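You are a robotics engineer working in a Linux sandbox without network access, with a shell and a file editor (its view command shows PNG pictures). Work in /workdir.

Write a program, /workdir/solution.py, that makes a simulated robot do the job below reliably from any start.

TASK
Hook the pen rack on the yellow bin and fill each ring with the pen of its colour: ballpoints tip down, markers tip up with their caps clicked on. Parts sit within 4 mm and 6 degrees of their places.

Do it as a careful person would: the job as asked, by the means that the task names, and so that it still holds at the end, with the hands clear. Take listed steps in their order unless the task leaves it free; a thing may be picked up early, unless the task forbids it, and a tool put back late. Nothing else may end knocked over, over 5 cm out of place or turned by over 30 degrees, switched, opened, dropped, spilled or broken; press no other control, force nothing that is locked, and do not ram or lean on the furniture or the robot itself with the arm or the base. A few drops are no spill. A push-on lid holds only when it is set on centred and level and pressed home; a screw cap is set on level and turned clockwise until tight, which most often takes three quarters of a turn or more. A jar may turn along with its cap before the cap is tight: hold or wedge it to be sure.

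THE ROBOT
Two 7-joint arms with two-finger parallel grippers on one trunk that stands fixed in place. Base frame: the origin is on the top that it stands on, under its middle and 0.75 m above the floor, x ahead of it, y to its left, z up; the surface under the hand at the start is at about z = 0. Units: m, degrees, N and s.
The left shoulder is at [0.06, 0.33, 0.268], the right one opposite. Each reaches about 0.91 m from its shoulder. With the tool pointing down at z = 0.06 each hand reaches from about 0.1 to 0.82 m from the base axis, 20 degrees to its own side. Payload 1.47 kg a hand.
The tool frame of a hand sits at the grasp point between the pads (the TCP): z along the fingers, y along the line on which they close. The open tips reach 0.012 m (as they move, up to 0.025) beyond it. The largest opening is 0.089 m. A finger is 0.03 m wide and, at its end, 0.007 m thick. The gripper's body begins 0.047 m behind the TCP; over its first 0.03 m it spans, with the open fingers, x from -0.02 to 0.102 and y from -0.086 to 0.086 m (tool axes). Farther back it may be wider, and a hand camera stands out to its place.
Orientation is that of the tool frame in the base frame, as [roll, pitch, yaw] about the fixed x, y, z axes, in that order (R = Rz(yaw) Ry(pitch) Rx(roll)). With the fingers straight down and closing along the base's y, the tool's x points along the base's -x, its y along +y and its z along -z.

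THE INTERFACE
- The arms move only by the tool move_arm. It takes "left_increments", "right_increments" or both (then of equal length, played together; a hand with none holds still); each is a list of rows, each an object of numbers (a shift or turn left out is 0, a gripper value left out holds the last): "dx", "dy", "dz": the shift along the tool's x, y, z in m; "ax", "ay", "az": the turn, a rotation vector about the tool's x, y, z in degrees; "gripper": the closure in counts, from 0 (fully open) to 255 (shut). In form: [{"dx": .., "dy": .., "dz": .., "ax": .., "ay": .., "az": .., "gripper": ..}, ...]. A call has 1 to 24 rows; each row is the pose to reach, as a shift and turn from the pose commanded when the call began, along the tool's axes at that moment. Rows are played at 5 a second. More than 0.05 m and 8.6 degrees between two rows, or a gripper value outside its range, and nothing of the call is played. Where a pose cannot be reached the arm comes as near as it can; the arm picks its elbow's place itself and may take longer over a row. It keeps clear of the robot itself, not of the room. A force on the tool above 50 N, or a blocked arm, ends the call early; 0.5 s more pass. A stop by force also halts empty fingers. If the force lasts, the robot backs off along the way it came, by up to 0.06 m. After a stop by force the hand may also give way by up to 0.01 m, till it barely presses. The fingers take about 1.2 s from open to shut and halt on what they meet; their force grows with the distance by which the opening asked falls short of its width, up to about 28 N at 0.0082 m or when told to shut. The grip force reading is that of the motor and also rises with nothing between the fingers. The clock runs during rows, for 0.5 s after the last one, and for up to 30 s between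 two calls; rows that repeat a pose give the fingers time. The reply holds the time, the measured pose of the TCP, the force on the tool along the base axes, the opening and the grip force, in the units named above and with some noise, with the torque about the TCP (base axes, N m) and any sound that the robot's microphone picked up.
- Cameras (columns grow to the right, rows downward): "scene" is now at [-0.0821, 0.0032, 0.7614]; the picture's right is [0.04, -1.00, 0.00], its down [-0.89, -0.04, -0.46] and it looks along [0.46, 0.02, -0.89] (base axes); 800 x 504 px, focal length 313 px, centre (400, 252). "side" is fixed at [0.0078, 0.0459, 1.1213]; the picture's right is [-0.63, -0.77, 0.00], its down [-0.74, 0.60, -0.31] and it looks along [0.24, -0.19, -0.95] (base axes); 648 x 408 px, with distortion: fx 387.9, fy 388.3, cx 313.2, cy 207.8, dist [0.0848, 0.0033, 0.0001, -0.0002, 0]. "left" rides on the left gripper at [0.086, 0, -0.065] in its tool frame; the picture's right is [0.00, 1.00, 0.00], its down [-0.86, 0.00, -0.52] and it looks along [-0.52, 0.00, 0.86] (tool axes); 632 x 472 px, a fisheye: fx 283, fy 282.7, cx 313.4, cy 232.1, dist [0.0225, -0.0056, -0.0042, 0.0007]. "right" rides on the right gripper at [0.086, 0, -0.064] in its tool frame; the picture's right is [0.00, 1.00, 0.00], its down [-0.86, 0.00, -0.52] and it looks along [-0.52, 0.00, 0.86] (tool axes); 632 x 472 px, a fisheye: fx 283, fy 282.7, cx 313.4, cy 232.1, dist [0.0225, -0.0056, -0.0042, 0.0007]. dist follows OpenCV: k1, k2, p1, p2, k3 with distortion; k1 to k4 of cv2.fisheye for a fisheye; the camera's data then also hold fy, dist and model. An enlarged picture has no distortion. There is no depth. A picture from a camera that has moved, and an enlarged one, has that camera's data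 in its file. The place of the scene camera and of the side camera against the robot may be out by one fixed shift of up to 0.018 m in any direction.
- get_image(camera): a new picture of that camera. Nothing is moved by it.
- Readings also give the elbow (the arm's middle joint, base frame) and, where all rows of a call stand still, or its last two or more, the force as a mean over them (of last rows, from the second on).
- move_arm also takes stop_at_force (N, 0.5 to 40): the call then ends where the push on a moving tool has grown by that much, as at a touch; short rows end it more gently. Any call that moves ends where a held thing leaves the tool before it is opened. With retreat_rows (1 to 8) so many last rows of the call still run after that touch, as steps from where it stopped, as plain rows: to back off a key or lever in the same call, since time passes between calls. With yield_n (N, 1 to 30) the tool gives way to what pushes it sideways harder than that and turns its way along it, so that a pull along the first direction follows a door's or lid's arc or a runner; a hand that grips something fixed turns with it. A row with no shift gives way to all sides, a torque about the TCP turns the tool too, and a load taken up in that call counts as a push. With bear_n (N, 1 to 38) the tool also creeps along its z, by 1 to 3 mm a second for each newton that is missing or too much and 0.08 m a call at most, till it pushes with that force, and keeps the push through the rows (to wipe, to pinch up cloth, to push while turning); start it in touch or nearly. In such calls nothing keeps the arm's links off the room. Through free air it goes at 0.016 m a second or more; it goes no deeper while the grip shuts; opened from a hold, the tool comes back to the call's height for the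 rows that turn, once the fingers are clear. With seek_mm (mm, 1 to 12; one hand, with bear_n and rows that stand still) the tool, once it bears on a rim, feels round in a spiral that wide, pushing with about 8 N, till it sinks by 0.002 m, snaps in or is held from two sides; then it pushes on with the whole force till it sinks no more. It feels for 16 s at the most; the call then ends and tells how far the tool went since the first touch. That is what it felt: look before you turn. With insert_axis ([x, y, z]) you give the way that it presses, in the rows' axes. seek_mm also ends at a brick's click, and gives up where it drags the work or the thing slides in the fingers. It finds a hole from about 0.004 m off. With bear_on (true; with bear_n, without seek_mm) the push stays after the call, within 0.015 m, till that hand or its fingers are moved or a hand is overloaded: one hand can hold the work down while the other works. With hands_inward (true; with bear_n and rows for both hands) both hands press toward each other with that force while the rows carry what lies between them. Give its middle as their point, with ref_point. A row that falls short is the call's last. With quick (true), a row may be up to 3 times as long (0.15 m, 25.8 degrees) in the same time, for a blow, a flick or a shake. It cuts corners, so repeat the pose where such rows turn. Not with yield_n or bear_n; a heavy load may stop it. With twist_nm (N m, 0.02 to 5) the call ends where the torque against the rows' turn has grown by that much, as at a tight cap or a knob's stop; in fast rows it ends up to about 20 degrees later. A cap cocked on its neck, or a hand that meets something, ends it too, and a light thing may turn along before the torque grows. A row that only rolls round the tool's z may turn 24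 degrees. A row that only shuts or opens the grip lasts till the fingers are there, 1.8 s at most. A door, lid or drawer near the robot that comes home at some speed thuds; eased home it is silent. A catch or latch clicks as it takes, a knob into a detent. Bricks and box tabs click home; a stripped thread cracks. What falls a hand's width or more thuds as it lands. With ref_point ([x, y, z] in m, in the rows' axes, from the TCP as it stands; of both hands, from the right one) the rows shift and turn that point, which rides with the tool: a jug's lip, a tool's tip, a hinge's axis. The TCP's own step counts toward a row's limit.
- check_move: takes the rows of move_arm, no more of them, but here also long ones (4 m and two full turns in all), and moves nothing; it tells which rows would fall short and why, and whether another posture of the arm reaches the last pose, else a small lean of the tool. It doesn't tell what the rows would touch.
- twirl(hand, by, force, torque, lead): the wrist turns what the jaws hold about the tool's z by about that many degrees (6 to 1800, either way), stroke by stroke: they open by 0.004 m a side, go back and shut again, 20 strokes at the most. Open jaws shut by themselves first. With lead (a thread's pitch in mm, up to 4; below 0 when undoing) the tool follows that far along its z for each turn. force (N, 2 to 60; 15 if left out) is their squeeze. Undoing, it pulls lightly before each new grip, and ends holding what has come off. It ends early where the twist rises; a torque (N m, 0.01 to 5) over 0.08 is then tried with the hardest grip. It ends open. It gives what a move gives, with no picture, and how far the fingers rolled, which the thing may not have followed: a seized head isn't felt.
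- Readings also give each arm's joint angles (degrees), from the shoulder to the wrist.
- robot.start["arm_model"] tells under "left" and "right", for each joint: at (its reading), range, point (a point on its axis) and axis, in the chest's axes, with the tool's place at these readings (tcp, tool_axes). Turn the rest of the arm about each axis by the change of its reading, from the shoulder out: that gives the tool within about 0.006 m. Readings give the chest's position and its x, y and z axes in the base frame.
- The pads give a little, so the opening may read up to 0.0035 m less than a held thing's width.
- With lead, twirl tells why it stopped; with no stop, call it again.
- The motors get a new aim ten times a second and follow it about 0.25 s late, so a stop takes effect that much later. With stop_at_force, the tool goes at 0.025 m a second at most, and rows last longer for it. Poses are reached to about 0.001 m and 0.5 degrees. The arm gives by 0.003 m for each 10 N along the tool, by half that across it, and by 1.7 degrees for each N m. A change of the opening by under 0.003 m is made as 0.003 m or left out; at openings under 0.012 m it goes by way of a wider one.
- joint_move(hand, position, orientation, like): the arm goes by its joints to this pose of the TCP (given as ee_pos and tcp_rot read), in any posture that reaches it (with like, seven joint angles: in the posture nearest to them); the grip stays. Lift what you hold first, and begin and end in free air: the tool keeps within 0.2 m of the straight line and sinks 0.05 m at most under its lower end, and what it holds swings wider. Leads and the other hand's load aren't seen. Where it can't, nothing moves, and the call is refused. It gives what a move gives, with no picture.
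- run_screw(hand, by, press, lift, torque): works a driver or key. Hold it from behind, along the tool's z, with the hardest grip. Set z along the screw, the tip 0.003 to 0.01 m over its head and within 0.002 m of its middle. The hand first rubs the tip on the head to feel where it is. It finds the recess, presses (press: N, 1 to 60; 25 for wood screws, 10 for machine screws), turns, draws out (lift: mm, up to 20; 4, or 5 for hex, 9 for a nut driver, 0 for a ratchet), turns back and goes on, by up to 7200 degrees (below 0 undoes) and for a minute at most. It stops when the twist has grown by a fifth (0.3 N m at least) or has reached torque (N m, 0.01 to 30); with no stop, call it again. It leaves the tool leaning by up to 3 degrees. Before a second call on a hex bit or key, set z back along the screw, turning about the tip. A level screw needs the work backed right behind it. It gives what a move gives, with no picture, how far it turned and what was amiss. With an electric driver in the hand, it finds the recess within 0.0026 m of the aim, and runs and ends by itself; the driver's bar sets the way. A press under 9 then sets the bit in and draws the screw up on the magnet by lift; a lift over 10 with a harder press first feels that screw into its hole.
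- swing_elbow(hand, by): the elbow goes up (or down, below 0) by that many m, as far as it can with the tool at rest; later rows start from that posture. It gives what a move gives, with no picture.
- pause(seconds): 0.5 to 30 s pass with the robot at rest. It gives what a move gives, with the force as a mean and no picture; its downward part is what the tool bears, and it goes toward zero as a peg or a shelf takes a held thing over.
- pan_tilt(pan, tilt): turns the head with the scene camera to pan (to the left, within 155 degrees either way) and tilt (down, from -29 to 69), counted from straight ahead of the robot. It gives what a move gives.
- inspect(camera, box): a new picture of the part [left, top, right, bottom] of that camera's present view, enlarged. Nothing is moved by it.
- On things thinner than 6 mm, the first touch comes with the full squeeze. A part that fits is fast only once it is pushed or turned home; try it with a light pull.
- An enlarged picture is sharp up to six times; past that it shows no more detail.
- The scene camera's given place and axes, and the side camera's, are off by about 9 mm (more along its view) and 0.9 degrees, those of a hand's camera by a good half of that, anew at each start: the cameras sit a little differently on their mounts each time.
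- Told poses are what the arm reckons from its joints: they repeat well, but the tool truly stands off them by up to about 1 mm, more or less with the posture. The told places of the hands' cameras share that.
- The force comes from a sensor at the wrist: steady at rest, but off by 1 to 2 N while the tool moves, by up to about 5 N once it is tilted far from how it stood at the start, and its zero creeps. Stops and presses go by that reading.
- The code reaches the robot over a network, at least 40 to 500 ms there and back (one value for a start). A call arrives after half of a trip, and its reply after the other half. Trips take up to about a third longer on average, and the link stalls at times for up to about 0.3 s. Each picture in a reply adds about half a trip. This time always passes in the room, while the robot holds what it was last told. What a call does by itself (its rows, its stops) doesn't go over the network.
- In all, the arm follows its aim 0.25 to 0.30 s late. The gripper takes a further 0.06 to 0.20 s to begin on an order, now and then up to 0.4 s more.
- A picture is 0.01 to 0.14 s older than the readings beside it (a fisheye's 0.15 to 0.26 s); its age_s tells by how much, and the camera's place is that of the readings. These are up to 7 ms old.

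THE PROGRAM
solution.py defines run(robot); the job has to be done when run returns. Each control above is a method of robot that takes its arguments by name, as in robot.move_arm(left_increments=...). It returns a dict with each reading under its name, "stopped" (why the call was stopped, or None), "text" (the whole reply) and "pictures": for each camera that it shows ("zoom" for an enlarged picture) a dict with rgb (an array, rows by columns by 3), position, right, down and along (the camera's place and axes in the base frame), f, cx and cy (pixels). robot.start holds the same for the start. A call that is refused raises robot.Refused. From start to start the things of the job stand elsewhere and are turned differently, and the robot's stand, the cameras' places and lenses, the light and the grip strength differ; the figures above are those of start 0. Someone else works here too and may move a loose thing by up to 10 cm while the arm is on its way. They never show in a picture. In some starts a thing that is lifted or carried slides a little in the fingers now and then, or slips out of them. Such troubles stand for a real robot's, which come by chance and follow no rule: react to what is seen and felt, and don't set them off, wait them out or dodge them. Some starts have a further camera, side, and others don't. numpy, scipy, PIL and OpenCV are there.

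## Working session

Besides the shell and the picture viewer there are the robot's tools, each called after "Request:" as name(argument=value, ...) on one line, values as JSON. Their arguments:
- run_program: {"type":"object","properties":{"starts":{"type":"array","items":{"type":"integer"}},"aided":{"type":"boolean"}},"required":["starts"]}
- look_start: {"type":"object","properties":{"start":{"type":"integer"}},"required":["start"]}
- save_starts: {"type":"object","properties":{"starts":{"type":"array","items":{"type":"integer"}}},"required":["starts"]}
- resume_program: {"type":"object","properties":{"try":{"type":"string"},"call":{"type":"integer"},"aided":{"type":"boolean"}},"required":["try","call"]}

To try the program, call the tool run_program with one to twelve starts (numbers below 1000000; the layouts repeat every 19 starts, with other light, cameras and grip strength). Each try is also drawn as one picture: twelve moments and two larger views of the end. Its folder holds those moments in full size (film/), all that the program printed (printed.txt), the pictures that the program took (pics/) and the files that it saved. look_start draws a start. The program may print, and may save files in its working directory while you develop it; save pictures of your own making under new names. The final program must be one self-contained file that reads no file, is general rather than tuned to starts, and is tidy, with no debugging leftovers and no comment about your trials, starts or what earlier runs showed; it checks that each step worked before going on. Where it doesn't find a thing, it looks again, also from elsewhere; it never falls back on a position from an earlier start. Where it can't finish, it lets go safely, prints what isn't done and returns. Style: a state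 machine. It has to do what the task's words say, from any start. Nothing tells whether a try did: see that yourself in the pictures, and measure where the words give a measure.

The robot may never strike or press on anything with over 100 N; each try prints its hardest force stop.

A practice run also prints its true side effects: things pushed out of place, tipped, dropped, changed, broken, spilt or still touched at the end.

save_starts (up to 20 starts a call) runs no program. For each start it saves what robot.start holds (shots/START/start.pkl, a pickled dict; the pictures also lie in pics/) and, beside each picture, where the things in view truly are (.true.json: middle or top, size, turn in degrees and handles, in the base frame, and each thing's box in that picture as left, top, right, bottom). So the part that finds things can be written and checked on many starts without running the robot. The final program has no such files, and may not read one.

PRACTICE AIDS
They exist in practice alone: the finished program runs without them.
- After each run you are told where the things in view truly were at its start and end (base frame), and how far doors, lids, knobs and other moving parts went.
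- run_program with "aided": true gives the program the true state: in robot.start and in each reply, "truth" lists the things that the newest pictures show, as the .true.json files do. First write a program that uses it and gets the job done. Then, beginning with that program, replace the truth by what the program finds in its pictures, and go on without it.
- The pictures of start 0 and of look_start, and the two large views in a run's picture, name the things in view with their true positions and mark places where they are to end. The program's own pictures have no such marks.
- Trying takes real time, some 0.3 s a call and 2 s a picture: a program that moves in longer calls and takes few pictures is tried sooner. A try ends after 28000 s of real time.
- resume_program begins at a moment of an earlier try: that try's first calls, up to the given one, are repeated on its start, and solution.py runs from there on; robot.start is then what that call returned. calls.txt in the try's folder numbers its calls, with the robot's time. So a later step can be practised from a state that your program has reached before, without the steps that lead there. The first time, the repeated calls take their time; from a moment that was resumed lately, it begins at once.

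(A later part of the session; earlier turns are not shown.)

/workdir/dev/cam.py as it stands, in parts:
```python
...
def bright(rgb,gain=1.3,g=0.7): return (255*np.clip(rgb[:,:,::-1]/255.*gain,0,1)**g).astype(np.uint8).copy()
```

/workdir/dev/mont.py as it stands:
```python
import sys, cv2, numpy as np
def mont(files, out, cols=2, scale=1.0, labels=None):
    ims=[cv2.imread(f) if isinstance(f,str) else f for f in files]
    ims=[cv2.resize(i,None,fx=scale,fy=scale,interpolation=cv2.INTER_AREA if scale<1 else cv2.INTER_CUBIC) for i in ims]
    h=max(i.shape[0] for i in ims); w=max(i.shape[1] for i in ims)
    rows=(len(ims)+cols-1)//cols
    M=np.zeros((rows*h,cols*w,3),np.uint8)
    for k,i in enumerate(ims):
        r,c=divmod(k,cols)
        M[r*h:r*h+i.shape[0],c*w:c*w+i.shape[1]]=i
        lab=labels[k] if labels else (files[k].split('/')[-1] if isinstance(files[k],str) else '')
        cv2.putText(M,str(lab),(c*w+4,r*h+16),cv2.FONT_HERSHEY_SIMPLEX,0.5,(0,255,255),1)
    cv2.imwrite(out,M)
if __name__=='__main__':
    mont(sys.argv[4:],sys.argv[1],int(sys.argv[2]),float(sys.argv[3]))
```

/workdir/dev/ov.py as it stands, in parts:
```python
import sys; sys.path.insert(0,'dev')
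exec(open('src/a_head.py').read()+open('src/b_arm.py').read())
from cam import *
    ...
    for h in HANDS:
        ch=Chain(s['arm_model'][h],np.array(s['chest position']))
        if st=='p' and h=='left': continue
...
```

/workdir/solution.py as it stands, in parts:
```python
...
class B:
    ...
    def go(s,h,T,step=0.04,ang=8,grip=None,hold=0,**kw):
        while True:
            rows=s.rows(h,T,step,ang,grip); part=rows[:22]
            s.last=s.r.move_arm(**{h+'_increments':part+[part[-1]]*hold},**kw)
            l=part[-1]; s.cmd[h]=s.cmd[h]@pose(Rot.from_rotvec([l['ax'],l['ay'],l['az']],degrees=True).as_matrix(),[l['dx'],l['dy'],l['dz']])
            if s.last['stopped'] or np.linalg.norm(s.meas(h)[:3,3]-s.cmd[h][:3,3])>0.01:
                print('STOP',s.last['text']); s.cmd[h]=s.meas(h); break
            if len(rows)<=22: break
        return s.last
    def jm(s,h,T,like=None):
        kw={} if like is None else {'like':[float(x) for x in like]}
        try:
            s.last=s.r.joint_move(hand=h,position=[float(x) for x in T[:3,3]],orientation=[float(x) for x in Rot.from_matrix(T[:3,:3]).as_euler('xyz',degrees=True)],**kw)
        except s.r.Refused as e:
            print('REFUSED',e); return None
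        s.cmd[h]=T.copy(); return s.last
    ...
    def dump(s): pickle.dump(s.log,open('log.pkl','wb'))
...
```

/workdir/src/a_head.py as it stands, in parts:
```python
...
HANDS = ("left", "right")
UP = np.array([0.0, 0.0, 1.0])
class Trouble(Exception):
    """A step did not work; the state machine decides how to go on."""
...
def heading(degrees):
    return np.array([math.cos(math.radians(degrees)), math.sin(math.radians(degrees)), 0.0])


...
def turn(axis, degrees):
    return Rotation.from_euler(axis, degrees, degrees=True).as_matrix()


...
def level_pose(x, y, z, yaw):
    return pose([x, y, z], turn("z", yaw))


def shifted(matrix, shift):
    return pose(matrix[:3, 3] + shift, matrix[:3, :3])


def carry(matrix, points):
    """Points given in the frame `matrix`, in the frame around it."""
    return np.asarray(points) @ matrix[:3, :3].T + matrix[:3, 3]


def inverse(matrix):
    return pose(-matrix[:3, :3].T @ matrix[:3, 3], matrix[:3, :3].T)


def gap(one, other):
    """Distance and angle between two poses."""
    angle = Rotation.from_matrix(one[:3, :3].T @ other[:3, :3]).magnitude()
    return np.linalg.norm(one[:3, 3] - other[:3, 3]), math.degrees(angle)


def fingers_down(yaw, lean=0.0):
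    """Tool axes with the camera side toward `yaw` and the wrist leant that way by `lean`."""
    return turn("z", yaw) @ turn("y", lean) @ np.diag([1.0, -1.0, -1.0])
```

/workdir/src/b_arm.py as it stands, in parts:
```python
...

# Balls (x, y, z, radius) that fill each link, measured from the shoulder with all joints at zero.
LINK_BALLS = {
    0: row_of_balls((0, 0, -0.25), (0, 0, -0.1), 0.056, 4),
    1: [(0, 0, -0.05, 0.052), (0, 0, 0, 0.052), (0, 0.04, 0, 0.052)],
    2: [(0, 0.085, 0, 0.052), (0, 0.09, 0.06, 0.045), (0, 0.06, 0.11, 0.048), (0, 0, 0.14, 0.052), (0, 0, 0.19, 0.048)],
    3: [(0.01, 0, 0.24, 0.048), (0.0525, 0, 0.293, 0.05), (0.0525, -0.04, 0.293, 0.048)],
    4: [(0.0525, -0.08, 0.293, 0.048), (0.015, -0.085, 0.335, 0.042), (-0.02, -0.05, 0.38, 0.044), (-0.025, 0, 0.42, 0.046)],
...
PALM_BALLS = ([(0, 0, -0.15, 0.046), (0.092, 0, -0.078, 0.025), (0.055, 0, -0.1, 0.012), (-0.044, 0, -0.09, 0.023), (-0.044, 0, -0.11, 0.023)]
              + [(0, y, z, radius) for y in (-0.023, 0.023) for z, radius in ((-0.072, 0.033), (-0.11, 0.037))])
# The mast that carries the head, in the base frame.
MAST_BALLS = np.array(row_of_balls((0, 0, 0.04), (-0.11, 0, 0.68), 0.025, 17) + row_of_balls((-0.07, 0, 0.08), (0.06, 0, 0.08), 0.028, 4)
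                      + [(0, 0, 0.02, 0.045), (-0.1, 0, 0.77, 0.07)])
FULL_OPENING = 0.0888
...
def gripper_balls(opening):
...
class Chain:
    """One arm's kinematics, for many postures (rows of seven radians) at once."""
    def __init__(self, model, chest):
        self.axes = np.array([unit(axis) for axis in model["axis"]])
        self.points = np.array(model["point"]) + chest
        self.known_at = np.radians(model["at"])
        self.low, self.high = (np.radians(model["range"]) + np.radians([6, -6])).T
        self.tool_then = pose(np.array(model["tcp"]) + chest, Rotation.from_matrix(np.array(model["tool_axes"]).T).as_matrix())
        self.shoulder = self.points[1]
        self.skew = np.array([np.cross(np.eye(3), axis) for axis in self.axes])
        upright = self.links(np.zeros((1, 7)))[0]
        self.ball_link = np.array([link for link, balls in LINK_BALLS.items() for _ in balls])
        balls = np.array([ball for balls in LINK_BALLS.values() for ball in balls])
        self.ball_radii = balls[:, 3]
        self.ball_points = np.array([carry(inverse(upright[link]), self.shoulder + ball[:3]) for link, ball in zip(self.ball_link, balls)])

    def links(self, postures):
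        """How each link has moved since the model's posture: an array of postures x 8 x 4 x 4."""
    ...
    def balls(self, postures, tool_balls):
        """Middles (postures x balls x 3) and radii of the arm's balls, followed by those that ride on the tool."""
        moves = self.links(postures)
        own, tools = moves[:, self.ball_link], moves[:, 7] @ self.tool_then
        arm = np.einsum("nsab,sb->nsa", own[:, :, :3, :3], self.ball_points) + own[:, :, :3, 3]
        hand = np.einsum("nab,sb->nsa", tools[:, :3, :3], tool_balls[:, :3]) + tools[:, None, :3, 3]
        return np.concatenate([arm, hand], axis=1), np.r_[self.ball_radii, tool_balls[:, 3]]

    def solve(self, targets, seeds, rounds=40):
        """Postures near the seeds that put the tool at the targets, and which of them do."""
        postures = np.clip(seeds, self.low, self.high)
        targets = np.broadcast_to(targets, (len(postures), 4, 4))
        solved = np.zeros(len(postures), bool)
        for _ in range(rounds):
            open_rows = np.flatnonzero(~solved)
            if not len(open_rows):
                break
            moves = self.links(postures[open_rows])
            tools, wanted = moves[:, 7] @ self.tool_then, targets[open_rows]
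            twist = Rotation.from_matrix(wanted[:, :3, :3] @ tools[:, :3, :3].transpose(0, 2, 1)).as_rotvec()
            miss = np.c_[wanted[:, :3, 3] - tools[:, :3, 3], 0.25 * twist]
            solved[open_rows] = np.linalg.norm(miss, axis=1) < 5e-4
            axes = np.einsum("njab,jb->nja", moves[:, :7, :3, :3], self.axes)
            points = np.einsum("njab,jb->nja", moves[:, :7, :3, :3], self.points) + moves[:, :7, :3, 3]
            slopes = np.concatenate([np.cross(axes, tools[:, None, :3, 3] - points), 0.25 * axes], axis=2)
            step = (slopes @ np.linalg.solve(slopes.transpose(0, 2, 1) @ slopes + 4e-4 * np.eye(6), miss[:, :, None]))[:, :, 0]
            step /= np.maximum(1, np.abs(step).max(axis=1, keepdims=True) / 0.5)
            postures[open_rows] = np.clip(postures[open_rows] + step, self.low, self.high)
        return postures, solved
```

View /workdir/dev/m.png

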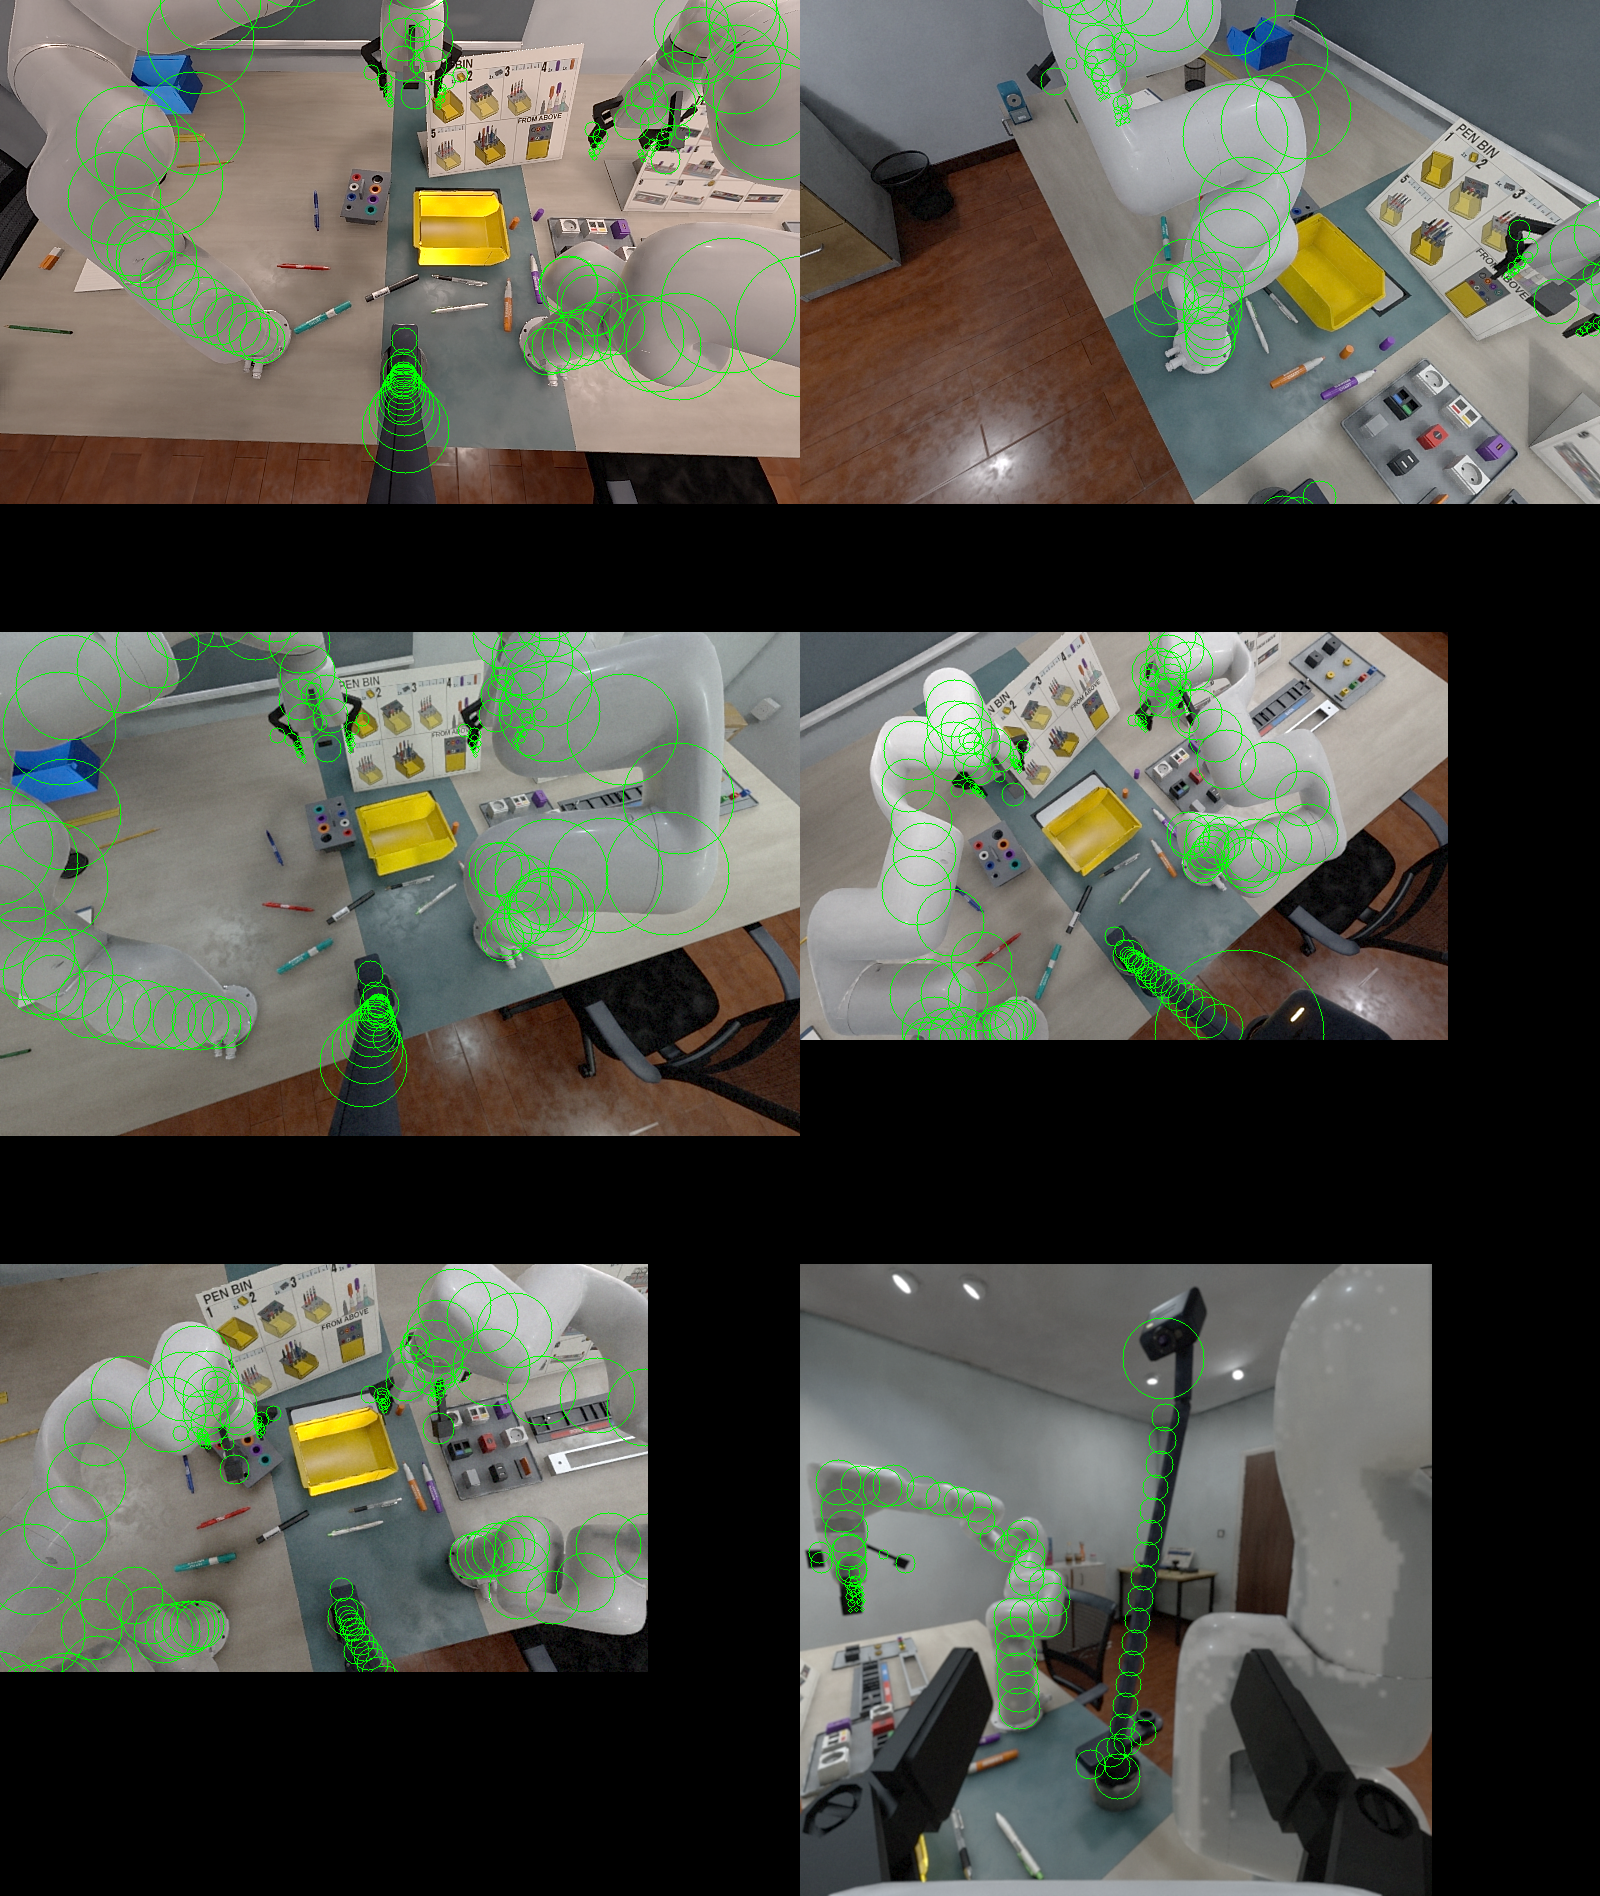

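```bash
cd /workdir; python3 - <<'E'
import re
s=open('src/b_arm.py').read()
s=s.replace("""# Balls (x, y, z, radius) that fill each link, measured from the shoulder with all joints at zero.""","""# Balls (x, y, z, radius) that fill each link of the right arm, from its shoulder, with all joints at zero.
# The left arm is its mirror image.""")
s=s.replace("2: [(0, 0.085, 0, 0.052), (0, 0.09, 0.06, 0.045), (0, 0.06, 0.11, 0.048)","2: [(0, 0.092, 0, 0.054), (0, 0.1, 0.06, 0.048), (0, 0.07, 0.12, 0.05)")
s=s.replace("balls = np.array([ball for balls in LINK_BALLS.values() for ball in balls])","balls = np.array([ball for balls in LINK_BALLS.values() for ball in balls]) * [1, np.sign(self.axes[0, 2]), 1, 1]")
s=s.replace("(-0.11, 0, 0.68), 0.025","(-0.125, 0, 0.7), 0.025")
old=s[s.index("            axes = np.einsum(\"njab,jb->nja\", moves[:, :7, :3, :3], self.axes)"):s.index("            step = (slopes")]
s=s.replace(old,"            slopes = self.slopes(moves)\n")
s=s.replace("    def solve(self",'''    def slopes(self, moves):
        """The tool's shift and (scaled) turn for each joint's turn: postures x 7 x 6."""
        axes = np.einsum("njab,jb->nja", moves[:, :7, :3, :3], self.axes)
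        points = np.einsum("njab,jb->nja", moves[:, :7, :3, :3], self.points) + moves[:, :7, :3, 3]
        tcp = (moves[:, 7] @ self.tool_then)[:, None, :3, 3]
        return np.concatenate([np.cross(axes, tcp - points), 0.25 * axes], axis=2)

    def awkwardness(self, postures):
        """Zero for an easy posture; grows toward a joint's limit or a singular posture."""
        to_limit = np.minimum(postures - self.low, self.high - postures)
        weakest = np.linalg.svd(self.slopes(self.links(postures)), compute_uv=False)[:, -1]
        return (np.maximum(0, 1 - to_limit / 0.35) ** 2).sum(axis=1) + 3 * np.maximum(0, 1 - weakest / 0.07) ** 2

    def solve(self''')
open('src/b_arm.py','w').write(s)
E
cat > src/c_body.py <<'E'


# ---------------------------------------------------------------- moving the robot

def grip_counts(opening):
    return int(round(np.clip(255 * (1 - opening / FULL_OPENING), 0, 255)))


class Body:
    """The robot's controls, and its latest readings."""

    def __init__(self, robot):
        self.robot = robot
        self.reading = robot.start
        chest = np.array(robot.start["chest position"])
        self.chains = {hand: Chain(robot.start["arm_model"][hand], chest) for hand in HANDS}

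    def act(self, control, **arguments):
        try:
            reply = getattr(self.robot, control)(**arguments)
        except self.robot.Refused as refusal:
            raise Trouble(f"{control} was refused: {refusal}") from None
        if "left_ee_pos" in reply:
            self.reading = reply
        return reply

    def pose(self, hand):
        return pose(self.reading[f"{hand}_ee_pos"], turn("xyz", self.reading[f"{hand}_tcp_rot"]))

    def posture(self, hand):
        return np.radians(self.reading[f"{hand}_joint angles"])

    def opening(self, hand):
        return self.reading[f"{hand}_gripper_width"]

    def force(self, hand):
        return np.array(self.reading.get(f"{hand}_mean force", self.reading[f"{hand}_contact_force"]))

    def play(self, hand, rows, **options):
        return self.act("move_arm", **{f"{hand}_increments": rows}, **options)

    def glide(self, hand, target, stride=0.03, opening=None, rest=0, **options):
        """Move the tool in a straight line; `rest` rows at the end let it settle."""
        change = inverse(self.pose(hand)) @ target
        shift, twist = change[:3, 3], Rotation.from_matrix(change[:3, :3]).as_rotvec(degrees=True)
        count = min(24 - rest, max(1, math.ceil(np.linalg.norm(shift) / stride), math.ceil(np.linalg.norm(twist) / 7.5)))
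        grip = {} if opening is None else {"gripper": grip_counts(opening)}
        rows = [dict(zip(("dx", "dy", "dz", "ax", "ay", "az"), (np.r_[shift, twist] * min(row / count, 1)).tolist()), **grip)
                for row in range(1, count + rest + 1)]
        return self.play(hand, rows, **options)

    def go(self, hand, target, **options):
        """A glide that has to arrive."""
        self.glide(hand, target, **options)
        distance, angle = gap(self.pose(hand), target)
        if distance > 0.004 or angle > 2.5:
            raise Trouble(f"the {hand} hand stopped {distance * 1000:.0f} mm and {angle:.0f} degrees short")

    def rise(self, hand, height, **options):
        self.glide(hand, shifted(self.pose(hand), UP * height), **options)

    def set_opening(self, hand, opening):
        self.play(hand, [{"gripper": grip_counts(opening)}] * 2)
        return self.opening(hand)

    def swing(self, hand, posture):
        """Go by the joints to a nearby posture."""
        target = self.chains[hand].tool(posture[None])[0]
        self.act("joint_move", hand=hand, position=target[:3, 3].tolist(), like=np.degrees(posture).tolist(),
                 orientation=Rotation.from_matrix(target[:3, :3]).as_euler("xyz", degrees=True).tolist())
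        if gap(self.pose(hand), target)[0] > 0.02:
            raise Trouble(f"the {hand} arm was stopped on its way")


# ---------------------------------------------------------------- planning round the things in the room

Box = namedtuple("Box", "frame half")
Plan = namedtuple("Plan", "cost hand choice posture")
NO_LOAD = np.zeros((0, 4))
CLUTTER_HEIGHT = 0.06
UNSEEN_HEIGHT = 0.27
TRAVEL_MARGIN = 0.012


def box(frame, low, high):
    return Box(frame @ pose(np.add(low, high) / 2), np.subtract(high, low) / 2)


def distance_to_box(points, solid):
    beyond = np.abs((points - solid.frame[:3, 3]) @ solid.frame[:3, :3]) - solid.half
    return np.linalg.norm(np.maximum(beyond, 0), axis=-1) + np.minimum(beyond.max(axis=-1), 0)


def least_gap(middles, radii, others, other_radii):
    squares = (middles ** 2).sum(-1)[..., :, None] + (others ** 2).sum(-1)[..., None, :] - 2 * middles @ np.swapaxes(others, -1, -2)
    return (np.sqrt(np.maximum(squares, 0)) - radii[:, None] - other_radii).min(axis=(-1, -2))


class Planner:
    """Finds postures and paths that keep clear of the table, the known things and the robot itself."""

    def __init__(self, body):
        self.body = body
        self.solids = {}
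        self.seen_around = None
        self.loads = {hand: NO_LOAD for hand in HANDS}
        self.parked = {}
        self.random = np.random.default_rng(0)

    def carried(self, hand):
        return np.vstack([gripper_balls(self.body.opening(hand)), self.loads[hand]])

    def room_clearance(self, middles, radii, ignore):
        clear = middles[..., 2] - radii
        for name, solids in self.solids.items():
            if name not in ignore:
                for solid in solids:
                    clear = np.minimum(clear, distance_to_box(middles, solid) - radii)
        return clear

    def clutter_height(self, middles):
        """How high unlisted things may reach: low where the table has been looked over, high elsewhere."""
        if self.seen_around is None:
            return UNSEEN_HEIGHT - TRAVEL_MARGIN - 0.02
        distance = np.linalg.norm(middles[..., :2] - self.seen_around[:2], axis=-1)
        return np.interp(distance, (0.5, 0.65), (CLUTTER_HEIGHT, UNSEEN_HEIGHT))

    def clearance(self, hand, postures, tool_balls, ignore=(), other_posture=None, travelling=False):
        """The least room left to the tool by the things, to the arm by the things, and to both by the robot."""
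        chain, other = self.body.chains[hand], HANDS[hand == "left"]
        middles, radii = chain.balls(postures, tool_balls)
        link = np.r_[chain.ball_link, np.full(len(tool_balls), 7)]
        room = self.room_clearance(middles, radii, ignore)
        over_clutter = np.minimum(room, middles[..., 2] - radii - self.clutter_height(middles))
        tool = (over_clutter if travelling else room)[:, link == 7].min(axis=1)
        arm = over_clutter[:, (link >= 3) & (link < 7)].min(axis=1)
        other_posture = self.body.posture(other) if other_posture is None else other_posture
        others, other_radii = self.body.chains[other].balls(other_posture[None], np.array(PALM_BALLS + [(0, 0, -0.01, 0.06)]))
        fixed = np.vstack([np.c_[others[0], other_radii], MAST_BALLS])
        own = least_gap(middles[:, link > 1], radii[link > 1], fixed[:, :3], fixed[:, 3])
        for inner, outer in ((link <= 1, link >= 4), (link == 2, link >= 5), (link == 3, link >= 6), (link == 4, link == 7)):
            own = np.minimum(own, least_gap(middles[:, inner], radii[inner], middles[:, outer], radii[outer]))
        return tool, arm, own

    def seeds(self, hand, count):
        chain = self.body.chains[hand]
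        seeds = self.random.uniform(chain.low, chain.high, (count, 7))
        seeds[:, 1], seeds[:, 3] = self.random.uniform(-0.7, 1.2, count), self.random.uniform(1.0, 2.8, count)
        seeds[:, [0, 2, 4]] *= 0.7
        return seeds

    def plans(self, hand, choices, tool_balls, ignore=(), tries=24):
        """The best posture to begin each choice in. A choice is a list of poses that the tool glides through;
        the first is in free air. Choices that can't be done are left out."""
        chain, now = self.body.chains[hand], self.body.posture(hand)
        choices = np.asarray(choices)
        middles = np.einsum("kmab,sb->kmsa", choices[..., :3, :3], tool_balls[:, :3]) + choices[:, :, None, :3, 3]
        room = self.room_clearance(middles, tool_balls[:, 3], ignore).min(axis=(1, 2))
        which = np.repeat(np.flatnonzero(room > 0), tries)
        postures = self.seeds(hand, len(which))
        postures[::tries] = now
        first, cost = None, np.zeros(len(which))
        for step in range(choices.shape[1]):
            if not len(which):
                return []
            before = postures
            postures, good = chain.solve(choices[which, step], before)
            first = postures if step == 0 else first
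            good &= (step == 0) | (np.abs(postures - before).max(axis=1) < 0.9)
            which, postures, first, cost = which[good], postures[good], first[good], cost[good]
            tool, arm, own = self.clearance(hand, postures, tool_balls, ignore, self.parked.get(HANDS[hand == "left"]))
            cost = cost + (chain.awkwardness(postures) + 2 * np.maximum(0, 1 - own / 0.05) ** 2 + np.maximum(0, 1 - arm / 0.08) ** 2
                           + np.maximum(0, 1 - tool / 0.02) ** 2 * 0.3) * 3 / choices.shape[1]
            good = (arm > 0.015) & (own > 0.008)
            which, postures, first, cost = which[good], postures[good], first[good], cost[good]
        elbows = np.einsum("nab,b->na", chain.links(first)[:, 3], np.r_[chain.points[3], 1])
        cost = cost + 0.03 * np.abs(first - now).sum(axis=1) + 2 * (0.57 - elbows[:, 2])
        best = {}
        for index in np.argsort(cost):
            best.setdefault(which[index], Plan(cost[index], hand, int(which[index]), first[index]))
        return list(best.values())

    def is_clear(self, hand, start, end):
        """Whether the straight way between two postures is free. Where an end is tight, the way may be as tight near it."""
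        share = np.linspace(0, 1, max(4, int(np.abs(end - start).max() / 0.04)))
        tool, arm, own = self.clearance(hand, start + share[:, None] * (end - start), self.carried(hand), travelling=True)
        for room, wanted in ((tool, TRAVEL_MARGIN), (arm, 0.025), (own, 0.015)):
            allowed = np.minimum(wanted, np.minimum(room[0] + 0.15 * share, room[-1] + 0.15 * (1 - share)) - 0.003)
            if (room < allowed).any():
                return False
        return True

    def way(self, hand, goal):
        """Postures that lead to the goal, by way of up to two high ones."""
        chain, start = self.body.chains[hand], self.body.posture(hand)
        if self.is_clear(hand, start, goal):
            return [goal]
        vias = start + self.random.uniform(-0.1, 1.1, (900, 1)) * (goal - start) + self.random.normal(0, 1, (900, 7)) * self.random.uniform(0.1, 0.8, (900, 1))
        vias = np.clip(vias, chain.low, chain.high)
        tool, arm, own = self.clearance(hand, vias, self.carried(hand), travelling=True)
        vias = vias[(tool > 0.03) & (arm > 0.04) & (own > 0.025) & (chain.tool(vias)[:, 2, 3] < 0.6) & (chain.awkwardness(vias) < 1.5)]
        vias = vias[np.argsort(np.linalg.norm(vias - start, axis=1) + np.linalg.norm(vias - goal, axis=1))][:120]
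        from_start, to_goal = [], []
        for via in vias:
            near, far = self.is_clear(hand, start, via), self.is_clear(hand, via, goal)
            if near and far:
                return [via, goal]
            from_start += [via] * near
            to_goal += [via] * far
        for one, other in itertools.product(from_start[:10], to_goal[:10]):
            if self.is_clear(hand, one, other):
                return [one, other, goal]
        raise Trouble(f"no free way for the {hand} arm")

    def travel(self, hand, goal):
        """Swing to the goal in stretches short enough for the arm to keep to the planned way."""
        for _ in range(4):
            for end in self.way(hand, goal):
                start = self.body.posture(hand)
                for posture in np.linspace(start, end, 1 + math.ceil(np.abs(end - start)[:6].max() / 1.3 + 1e-6))[1:]:
                    self.body.swing(hand, posture)
                    trace("swing", hand, np.round(np.degrees(self.body.posture(hand) - posture)), self.body.reading["time"])
                if np.abs(self.body.posture(hand) - end).max() > 0.35:
                    break
            if np.all(np.less(gap(self.body.pose(hand), self.body.chains[hand].tool(goal[None])[0]), (0.01, 3))):
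                return
        raise Trouble(f"the {hand} arm did not take the planned posture")
E
cat > dev/build.sh <<'E'
#!/bin/bash
# usage: build.sh parts...
cat "$@" > /workdir/solution.py
E
cat > exp/common.py <<'E'


import pickle
def trace(*a): print(*a)
RING_Z=0.113
def bin_solids(F):
    return [box(F,(-0.119,-0.081,0),(-0.098,0.081,0.11)),box(F,(-0.119,-0.081,0),(0.1,-0.068,0.11)),box(F,(-0.119,0.068,0),(0.1,0.081,0.11)),box(F,(0.08,-0.081,0),(0.12,0.081,0.075))]
def rack_solids(F):
    return [box(F,(-0.068,-0.083,-0.05),(0.049,0.083,0.001)),box(F,(-0.004,-0.023,0),(0.004,0.023,0.026))]
def truth(reply,name): return [t for t in reply['truth'] if t['name']==name]
LOG=[]
def snap(b,cam,tag,box=None):
    r=b.act('inspect',camera=cam,box=list(box)) if box else b.act('get_image',camera=cam)
    LOG.append(dict(tag=tag,cam=cam,pic=list(r['pictures'].values())[0],truth=r.get('truth'),read={k:v for k,v in b.reading.items() if k not in('pictures','truth','arm_model')}))
    pickle.dump(LOG,open('log.pkl','wb'))
    return r
def short(b,hand,tag):
    r=b.reading; extra=[l for l in r['text'].split('\n') if not any(l.startswith(k) for k in('time','left_','right_','chest','head pan','left joints','right joints'))]
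    print(tag,r['time'],r[hand+'_ee_pos'],r[hand+'_tcp_rot'],'F',r[hand+'_contact_force'],r.get(hand+'_mean force'),'w',r[hand+'_gripper_width'],r['stopped'],extra)
def best(P,hand,choices,balls,ignore=()):
    t=time.time(); pl=P.plans(hand,choices,balls,ignore); 
    print('plans',len(pl),[(round(p.cost,2),p.choice) for p in pl[:4]],np.round(np.degrees(pl[0].posture)) if pl else None,round(time.time()-t,2))
    return pl[0]
E
cat > exp/e1.py <<'E'
def run(robot):
    b=Body(robot); P=Planner(b); s=robot.start
    t=truth(s,'pen rack')[0]; RK=level_pose(*t['centre'][:2],0.05,t['yaw'])@pose([0.0095,0,0])
    BN=level_pose(0.381,-0.086,0,-89); P.seen_around=BN[:3,3]
    P.solids={'bin':bin_solids(BN),'rack':rack_solids(RK),'leaflet':[box(level_pose(0.682,-0.213,0,-99),(-0.21,-0.1,0),(0.21,0.1,0.265))]}
    pl=best(P,'right',[[pose([0.06+0.1,-0.33-0.39,0.36],fingers_down(y))] for y in(0,90,180,270)],gripper_balls(0.088)); P.travel('right',pl.posture)
    for c in (60,120,160,190,210,230,0):
        b.play('right',[{'gripper':c}]*2); print(c,b.opening('right'),b.reading['time'])
    h='left'
    grips=[pose([0,0,0.031],fingers_down(y)) for y in(90,-90)]
    pl=best(P,h,[[shifted(RK@g,UP*0.1),RK@g] for g in grips],gripper_balls(0.03),('rack',)); P.travel(h,pl.posture); G=grips[pl.choice]
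    b.go(h,RK@G,opening=0.03,stop_at_force=8); short(b,h,'down'); b.set_opening(h,0); short(b,h,'shut')
    b.rise(h,0.15); short(b,h,'lifted'); del P.solids['rack']
    P.loads[h]=np.c_[carry(inverse(G),[(u,v,-0.025) for u in(-0.045,-0.01,0.025) for v in(-0.06,-0.02,0.02,0.06)]),np.full(12,0.035)]
    SEAT=BN@pose([-0.0545,0,0.113])
    pl=best(P,h,[[SEAT@pose([0.008,0,0.085])@G,SEAT@G]],gripper_balls(0.008)); P.travel(h,pl.posture)
    b.go(h,SEAT@pose([0.008,0,0.06])@G,rest=2); short(b,h,'over'); snap(b,h,'over',(100,20,530,450))
    b.glide(h,SEAT@pose([0.008,0,0.012])@G,stop_at_force=5,stride=0.005,rest=2); short(b,h,'lowered');  snap(b,h,'lowered',(100,20,530,450))
    for du in (0.004,0.002,0.0,-0.002,-0.004):
        b.glide(h,SEAT@pose([du,0,0.012])@G,rest=3); short(b,h,f'back {du}')
    r=snap(b,h,'back',(100,20,530,450)); print(truth(r,'parts bin'),truth(r,'pen rack'))
    T=b.pose(h)@pose([0,0,0]); b.glide(h,shifted(T,heading(-89)*0.0007),rest=1)
    b.glide(h,shifted(b.pose(h),-UP*0.018),stop_at_force=5,stride=0.003,rest=2); short(b,h,'seated')
    b.set_opening(h,0.02); P.loads[h]=NO_LOAD; b.rise(h,0.08,rest=2); r=snap(b,h,'after',(150,20,480,350)); print(truth(r,'parts bin'),truth(r,'pen rack'))
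    snap(b,'scene','after',(400,130,560,280))
E
cat src/a_head.py src/b_arm.py src/c_body.py exp/common.py exp/e1.py > solution.py; python3 -c "import ast;ast.parse(open('solution.py').read())"
```

```text
(no output)
```

Request:
run_program(starts=[1], aided=true)

```text
start 1: the program ran to its end; ended at 48 s after 30 calls; force stops 0; side effects: none; picture: runs/007_start1/film.png
truly, at the start (base frame, m): pen rack middle [0.487, 0.139, 0.038], turned 98.0 degrees; permanent marker middle [0.251, 0.098, 0.009], turned 14.0 degrees; chart marker middle [0.178, -0.211, 0.008], turned 169.0 degrees; chart marker middle [0.189, -0.29, 0.008], turned 167.0 degrees; chart marker middle [0.191, 0.273, 0.009], turned -83.0 degrees; ballpoint pen middle [0.27, 0.278, 0.005], turned 161.0 degrees; ballpoint pen middle [0.186, -0.023, 0.005], turned -173.0 degrees; ballpoint pen middle [0.486, 0.3, 0.005], turned -76.0 degrees; ballpoint pen middle [0.25, -0.075, 0.005], turned -1.0 degrees; marker cap middle [0.455, -0.3, 0.021], turned -125.0 degrees; marker cap middle [0.313, -0.261, 0.021], turned -43.0 degrees; parts bin middle [0.381, -0.086, 0.055], turned -89.0 degrees; marker cap middle [0.264, 0.045, 0.01], turned 14.0 degrees; clear pen button middle [0.249, -0.145, 0.005], slid to -0.0 (shut 0.0, open 0.005); jack carrier middle [0.33, -0.38, 0.023], turned -90.0 degrees; marker cap middle [0.198, 0.219, 0.009], turned -83.0 degrees
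truly, at the end (base frame, m): pen rack middle [0.38, -0.018, 0.106], turned -89.0 degrees; permanent marker middle [0.251, 0.098, 0.009], turned 14.0 degrees; chart marker middle [0.178, -0.211, 0.008], turned 169.0 degrees; chart marker middle [0.189, -0.29, 0.008], turned 167.0 degrees; chart marker middle [0.191, 0.273, 0.009], turned -83.0 degrees; ballpoint pen middle [0.27, 0.278, 0.005], turned 161.0 degrees; ballpoint pen middle [0.186, -0.023, 0.005], turned -173.0 degrees; ballpoint pen middle [0.486, 0.3, 0.005], turned -76.0 degrees; ballpoint pen middle [0.25, -0.075, 0.005], turned -1.0 degrees; marker cap middle [0.455, -0.3, 0.021], turned -125.0 degrees; marker cap middle [0.313, -0.261, 0.021], turned -43.0 degrees; parts bin middle [0.381, -0.083, 0.055], turned -89.0 degrees; marker cap middle [0.264, 0.045, 0.01], turned 14.0 degrees; cable box lid middle [0.506, -0.1, -0.001], turned to -0.0 degrees (shut 0.0, open 105.0); clear pen button middle [0.249, -0.145, 0.005], slid to -0.0 (shut 0.0, open 0.005); white pen button middle [0.177, 0.047, 0.005], slid to -0.0 (shut 0.0, open 0.005)
truly, parts that move: clear pen button slides from 0 (shut) to 5 (open) mm: -0 at the start, -0 to -0 on the way, -0 at the end; white pen button slides from 0 (shut) to 5 (open) mm: -0 at the start, -0 to -0 on the way, -0 at the end; cable box lid turns from 0 (shut) to 105 (open) degrees: -0 at the start, -0 to -0 on the way, -0 at the end; red pen button slides from 0 (shut) to 5 (open) mm: -0 at the start, -0 to -0 on the way, -0 at the end
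ght [ 0. -0. -0.  0. -0.  0.  0.] 4.3
60 0.068 6.6
120 0.0467 8.2
160 0.0328 9.6
190 0.0227 11.1
210 0.016 12.5
230 0.008 13.9
0 0.0883 16.3
plans 2 [(np.float64(0.08), 0), (np.float64(0.14), 1)] [  18.    2.    5.  123.   -0.   55. -149.] 0.03
swing left [ 5.  0. -5. -0.  0.  0.  0.] 17.8
down 22.4 [0.4863, 0.148, 0.081] [-179.8, 0.2, -171.9] F [0.0, 0.0, 0.0] None w 0.0296 None []
shut 24.1 [0.4864, 0.148, 0.0809] [-179.8, 0.1, -171.9] F [-0.2, 0.0, 0.3] [0.01, 0.15, 0.23] w 0.0067 None []
lifted 25.7 [0.4856, 0.1482, 0.2306] [-179.8, 0.1, -171.9] F [0.0, 0.1, -1.1] None w 0.0067 None []
plans 1 [(np.float64(0.15), 0)] [ 39.   4.  11. 112.  -1.  64.  51.] 0.01
swing left [-7.  0.  8. -0. -1.  0.  1.] 30.4
over 31.7 [0.3802, -0.0391, 0.2037] [-179.9, 0.0, 1.2] F [0.0, 0.1, -1.3] [0.23, -0.29, -1.69] w 0.0067 None []
lowered 35.0 [0.3806, -0.0398, 0.1568] [179.7, 0.0, 0.6] F [0.4, -0.4, 0.2] [0.26, -0.21, 0.12] w 0.0067 None []
back 0.004 36.5 [0.38, -0.0354, 0.1559] [-179.5, 0.0, 1.3] F [0.1, 0.4, 0.2] [0.18, 0.06, 0.53] w 0.0067 None []
back 0.002 38.0 [0.3795, -0.034, 0.1564] [179.9, 0.0, 0.8] F [0.1, -0.6, 1.9] [0.11, -0.7, 1.72] w 0.0067 None []
back 0.0 39.4 [0.3801, -0.0308, 0.1557] [179.9, 0.0, 0.9] F [-0.4, -0.6, 1.8] [-0.58, -0.51, 1.96] w 0.0067 None []
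back -0.002 40.8 [0.3802, -0.0296, 0.1552] [179.9, 0.0, 1.4] F [-0.1, 0.2, -1.1] [0.13, 0.12, -1.12] w 0.0067 None []
back -0.004 42.2 [0.3799, -0.0279, 0.1557] [179.8, 0.0, 0.9] F [0.1, -0.2, -1.3] [0.13, -0.3, -1.24] w 0.0067 None []
[{'name': 'parts bin', 'centre': [0.381, -0.083, 0.055], 'size': [0.238, 0.162, 0.11], 'yaw': -89.0, 'tilt': 0, 'foot_top_z': [0.0, 0.11]}] [{'name': 'pen rack', 'centre': [0.379, -0.017, 0.113], 'size': [0.117, 0.166, 0.076], 'yaw': -89.0, 'tilt': 0, 'foot_top_z': [0.075, 0.151]}]
seated 45.0 [0.3803, -0.0284, 0.1487] [179.9, 0.0, 0.9] F [0.2, 0.3, 0.2] None w 0.0067 stopped in row 5 (left hand): the force on the tool changed by as much as was asked; the commanded pose now lies on the row's line, as far along as the tool got ["stopped in row 5 (left hand): the force on the tool changed by as much as was asked; the commanded pose now lies on the row's line, as far along as the tool got"]
[{'name': 'parts bin', 'centre': [0.381, -0.083, 0.055], 'size': [0.238, 0.162, 0.11], 'yaw': -89.0, 'tilt': 0, 'foot_top_z': [0.0, 0.11]}] [{'name': 'pen rack', 'centre': [0.38, -0.018, 0.106], 'size': [0.117, 0.166, 0.076], 'yaw': -89.0, 'tilt': 0, 'foot_top_z': [0.068, 0.144]}]
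```

```bash
cd /workdir; cat runs/007*/printed.txt
```

```text
plans 4 [(np.float64(0.14), 0), (np.float64(0.18), 3), (np.float64(0.18), 1), (np.float64(0.23), 2)] [-30. -19. -38. 110. -12.  85. -65.] 0.03
swing right [-0.  0.  0.  0.  0. -0.  0.] 2.6
swing right [ 0. -0. -0.  0. -0.  0.  0.] 4.3
60 0.068 6.6
120 0.0467 8.2
160 0.0328 9.6
190 0.0227 11.1
210 0.016 12.5
230 0.008 13.9
0 0.0883 16.3
plans 2 [(np.float64(0.08), 0), (np.float64(0.14), 1)] [  18.    2.    5.  123.   -0.   55. -149.] 0.03
swing left [ 5.  0. -5. -0.  0.  0.  0.] 17.8
down 22.4 [0.4863, 0.148, 0.081] [-179.8, 0.2, -171.9] F [0.0, 0.0, 0.0] None w 0.0296 None []
shut 24.1 [0.4864, 0.148, 0.0809] [-179.8, 0.1, -171.9] F [-0.2, 0.0, 0.3] [0.01, 0.15, 0.23] w 0.0067 None []
lifted 25.7 [0.4856, 0.1482, 0.2306] [-179.8, 0.1, -171.9] F [0.0, 0.1, -1.1] None w 0.0067 None []
plans 1 [(np.float64(0.15), 0)] [ 39.   4.  11. 112.  -1.  64.  51.] 0.01
swing left [-7.  0.  8. -0. -1.  0.  1.] 30.4
over 31.7 [0.3802, -0.0391, 0.2037] [-179.9, 0.0, 1.2] F [0.0, 0.1, -1.3] [0.23, -0.29, -1.69] w 0.0067 None []
lowered 35.0 [0.3806, -0.0398, 0.1568] [179.7, 0.0, 0.6] F [0.4, -0.4, 0.2] [0.26, -0.21, 0.12] w 0.0067 None []
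back 0.004 36.5 [0.38, -0.0354, 0.1559] [-179.5, 0.0, 1.3] F [0.1, 0.4, 0.2] [0.18, 0.06, 0.53] w 0.0067 None []
back 0.002 38.0 [0.3795, -0.034, 0.1564] [179.9, 0.0, 0.8] F [0.1, -0.6, 1.9] [0.11, -0.7, 1.72] w 0.0067 None []
back 0.0 39.4 [0.3801, -0.0308, 0.1557] [179.9, 0.0, 0.9] F [-0.4, -0.6, 1.8] [-0.58, -0.51, 1.96] w 0.0067 None []
back -0.002 40.8 [0.3802, -0.0296, 0.1552] [179.9, 0.0, 1.4] F [-0.1, 0.2, -1.1] [0.13, 0.12, -1.12] w 0.0067 None []
back -0.004 42.2 [0.3799, -0.0279, 0.1557] [179.8, 0.0, 0.9] F [0.1, -0.2, -1.3] [0.13, -0.3, -1.24] w 0.0067 None []
[{'name': 'parts bin', 'centre': [0.381, -0.083, 0.055], 'size': [0.238, 0.162, 0.11], 'yaw': -89.0, 'tilt': 0, 'foot_top_z': [0.0, 0.11]}] [{'name': 'pen rack', 'centre': [0.379, -0.017, 0.113], 'size': [0.117, 0.166, 0.076], 'yaw': -89.0, 'tilt': 0, 'foot_top_z': [0.075, 0.151]}]
seated 45.0 [0.3803, -0.0284, 0.1487] [179.9, 0.0, 0.9] F [0.2, 0.3, 0.2] None w 0.0067 stopped in row 5 (left hand): the force on the tool changed by as much as was asked; the commanded pose now lies on the row's line, as far along as the tool got ["stopped in row 5 (left hand): the force on the tool changed by as much as was asked; the commanded pose now lies on the row's line, as far along as the tool got"]
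[{'name': 'parts bin', 'centre': [0.381, -0.083, 0.055], 'size': [0.238, 0.162, 0.11], 'yaw': -89.0, 'tilt': 0, 'foot_top_z': [0.0, 0.11]}] [{'name': 'pen rack', 'centre': [0.38, -0.018, 0.106], 'size': [0.117, 0.166, 0.076], 'yaw': -89.0, 'tilt': 0, 'foot_top_z': [0.068, 0.144]}]
```

```bash
cd /workdir; python3 - <<'E'
import sys; sys.path.insert(0,'dev')
from cam import *
from mont import mont
L=pickle.load(open('runs/007_start1/log.pkl','rb'))
mont([bright(l['pic']['rgb'],1.2,0.75) for l in L],'dev/m.png',3,0.8,labels=[l['tag'] for l in L])
E
```

```text
(no output)
```

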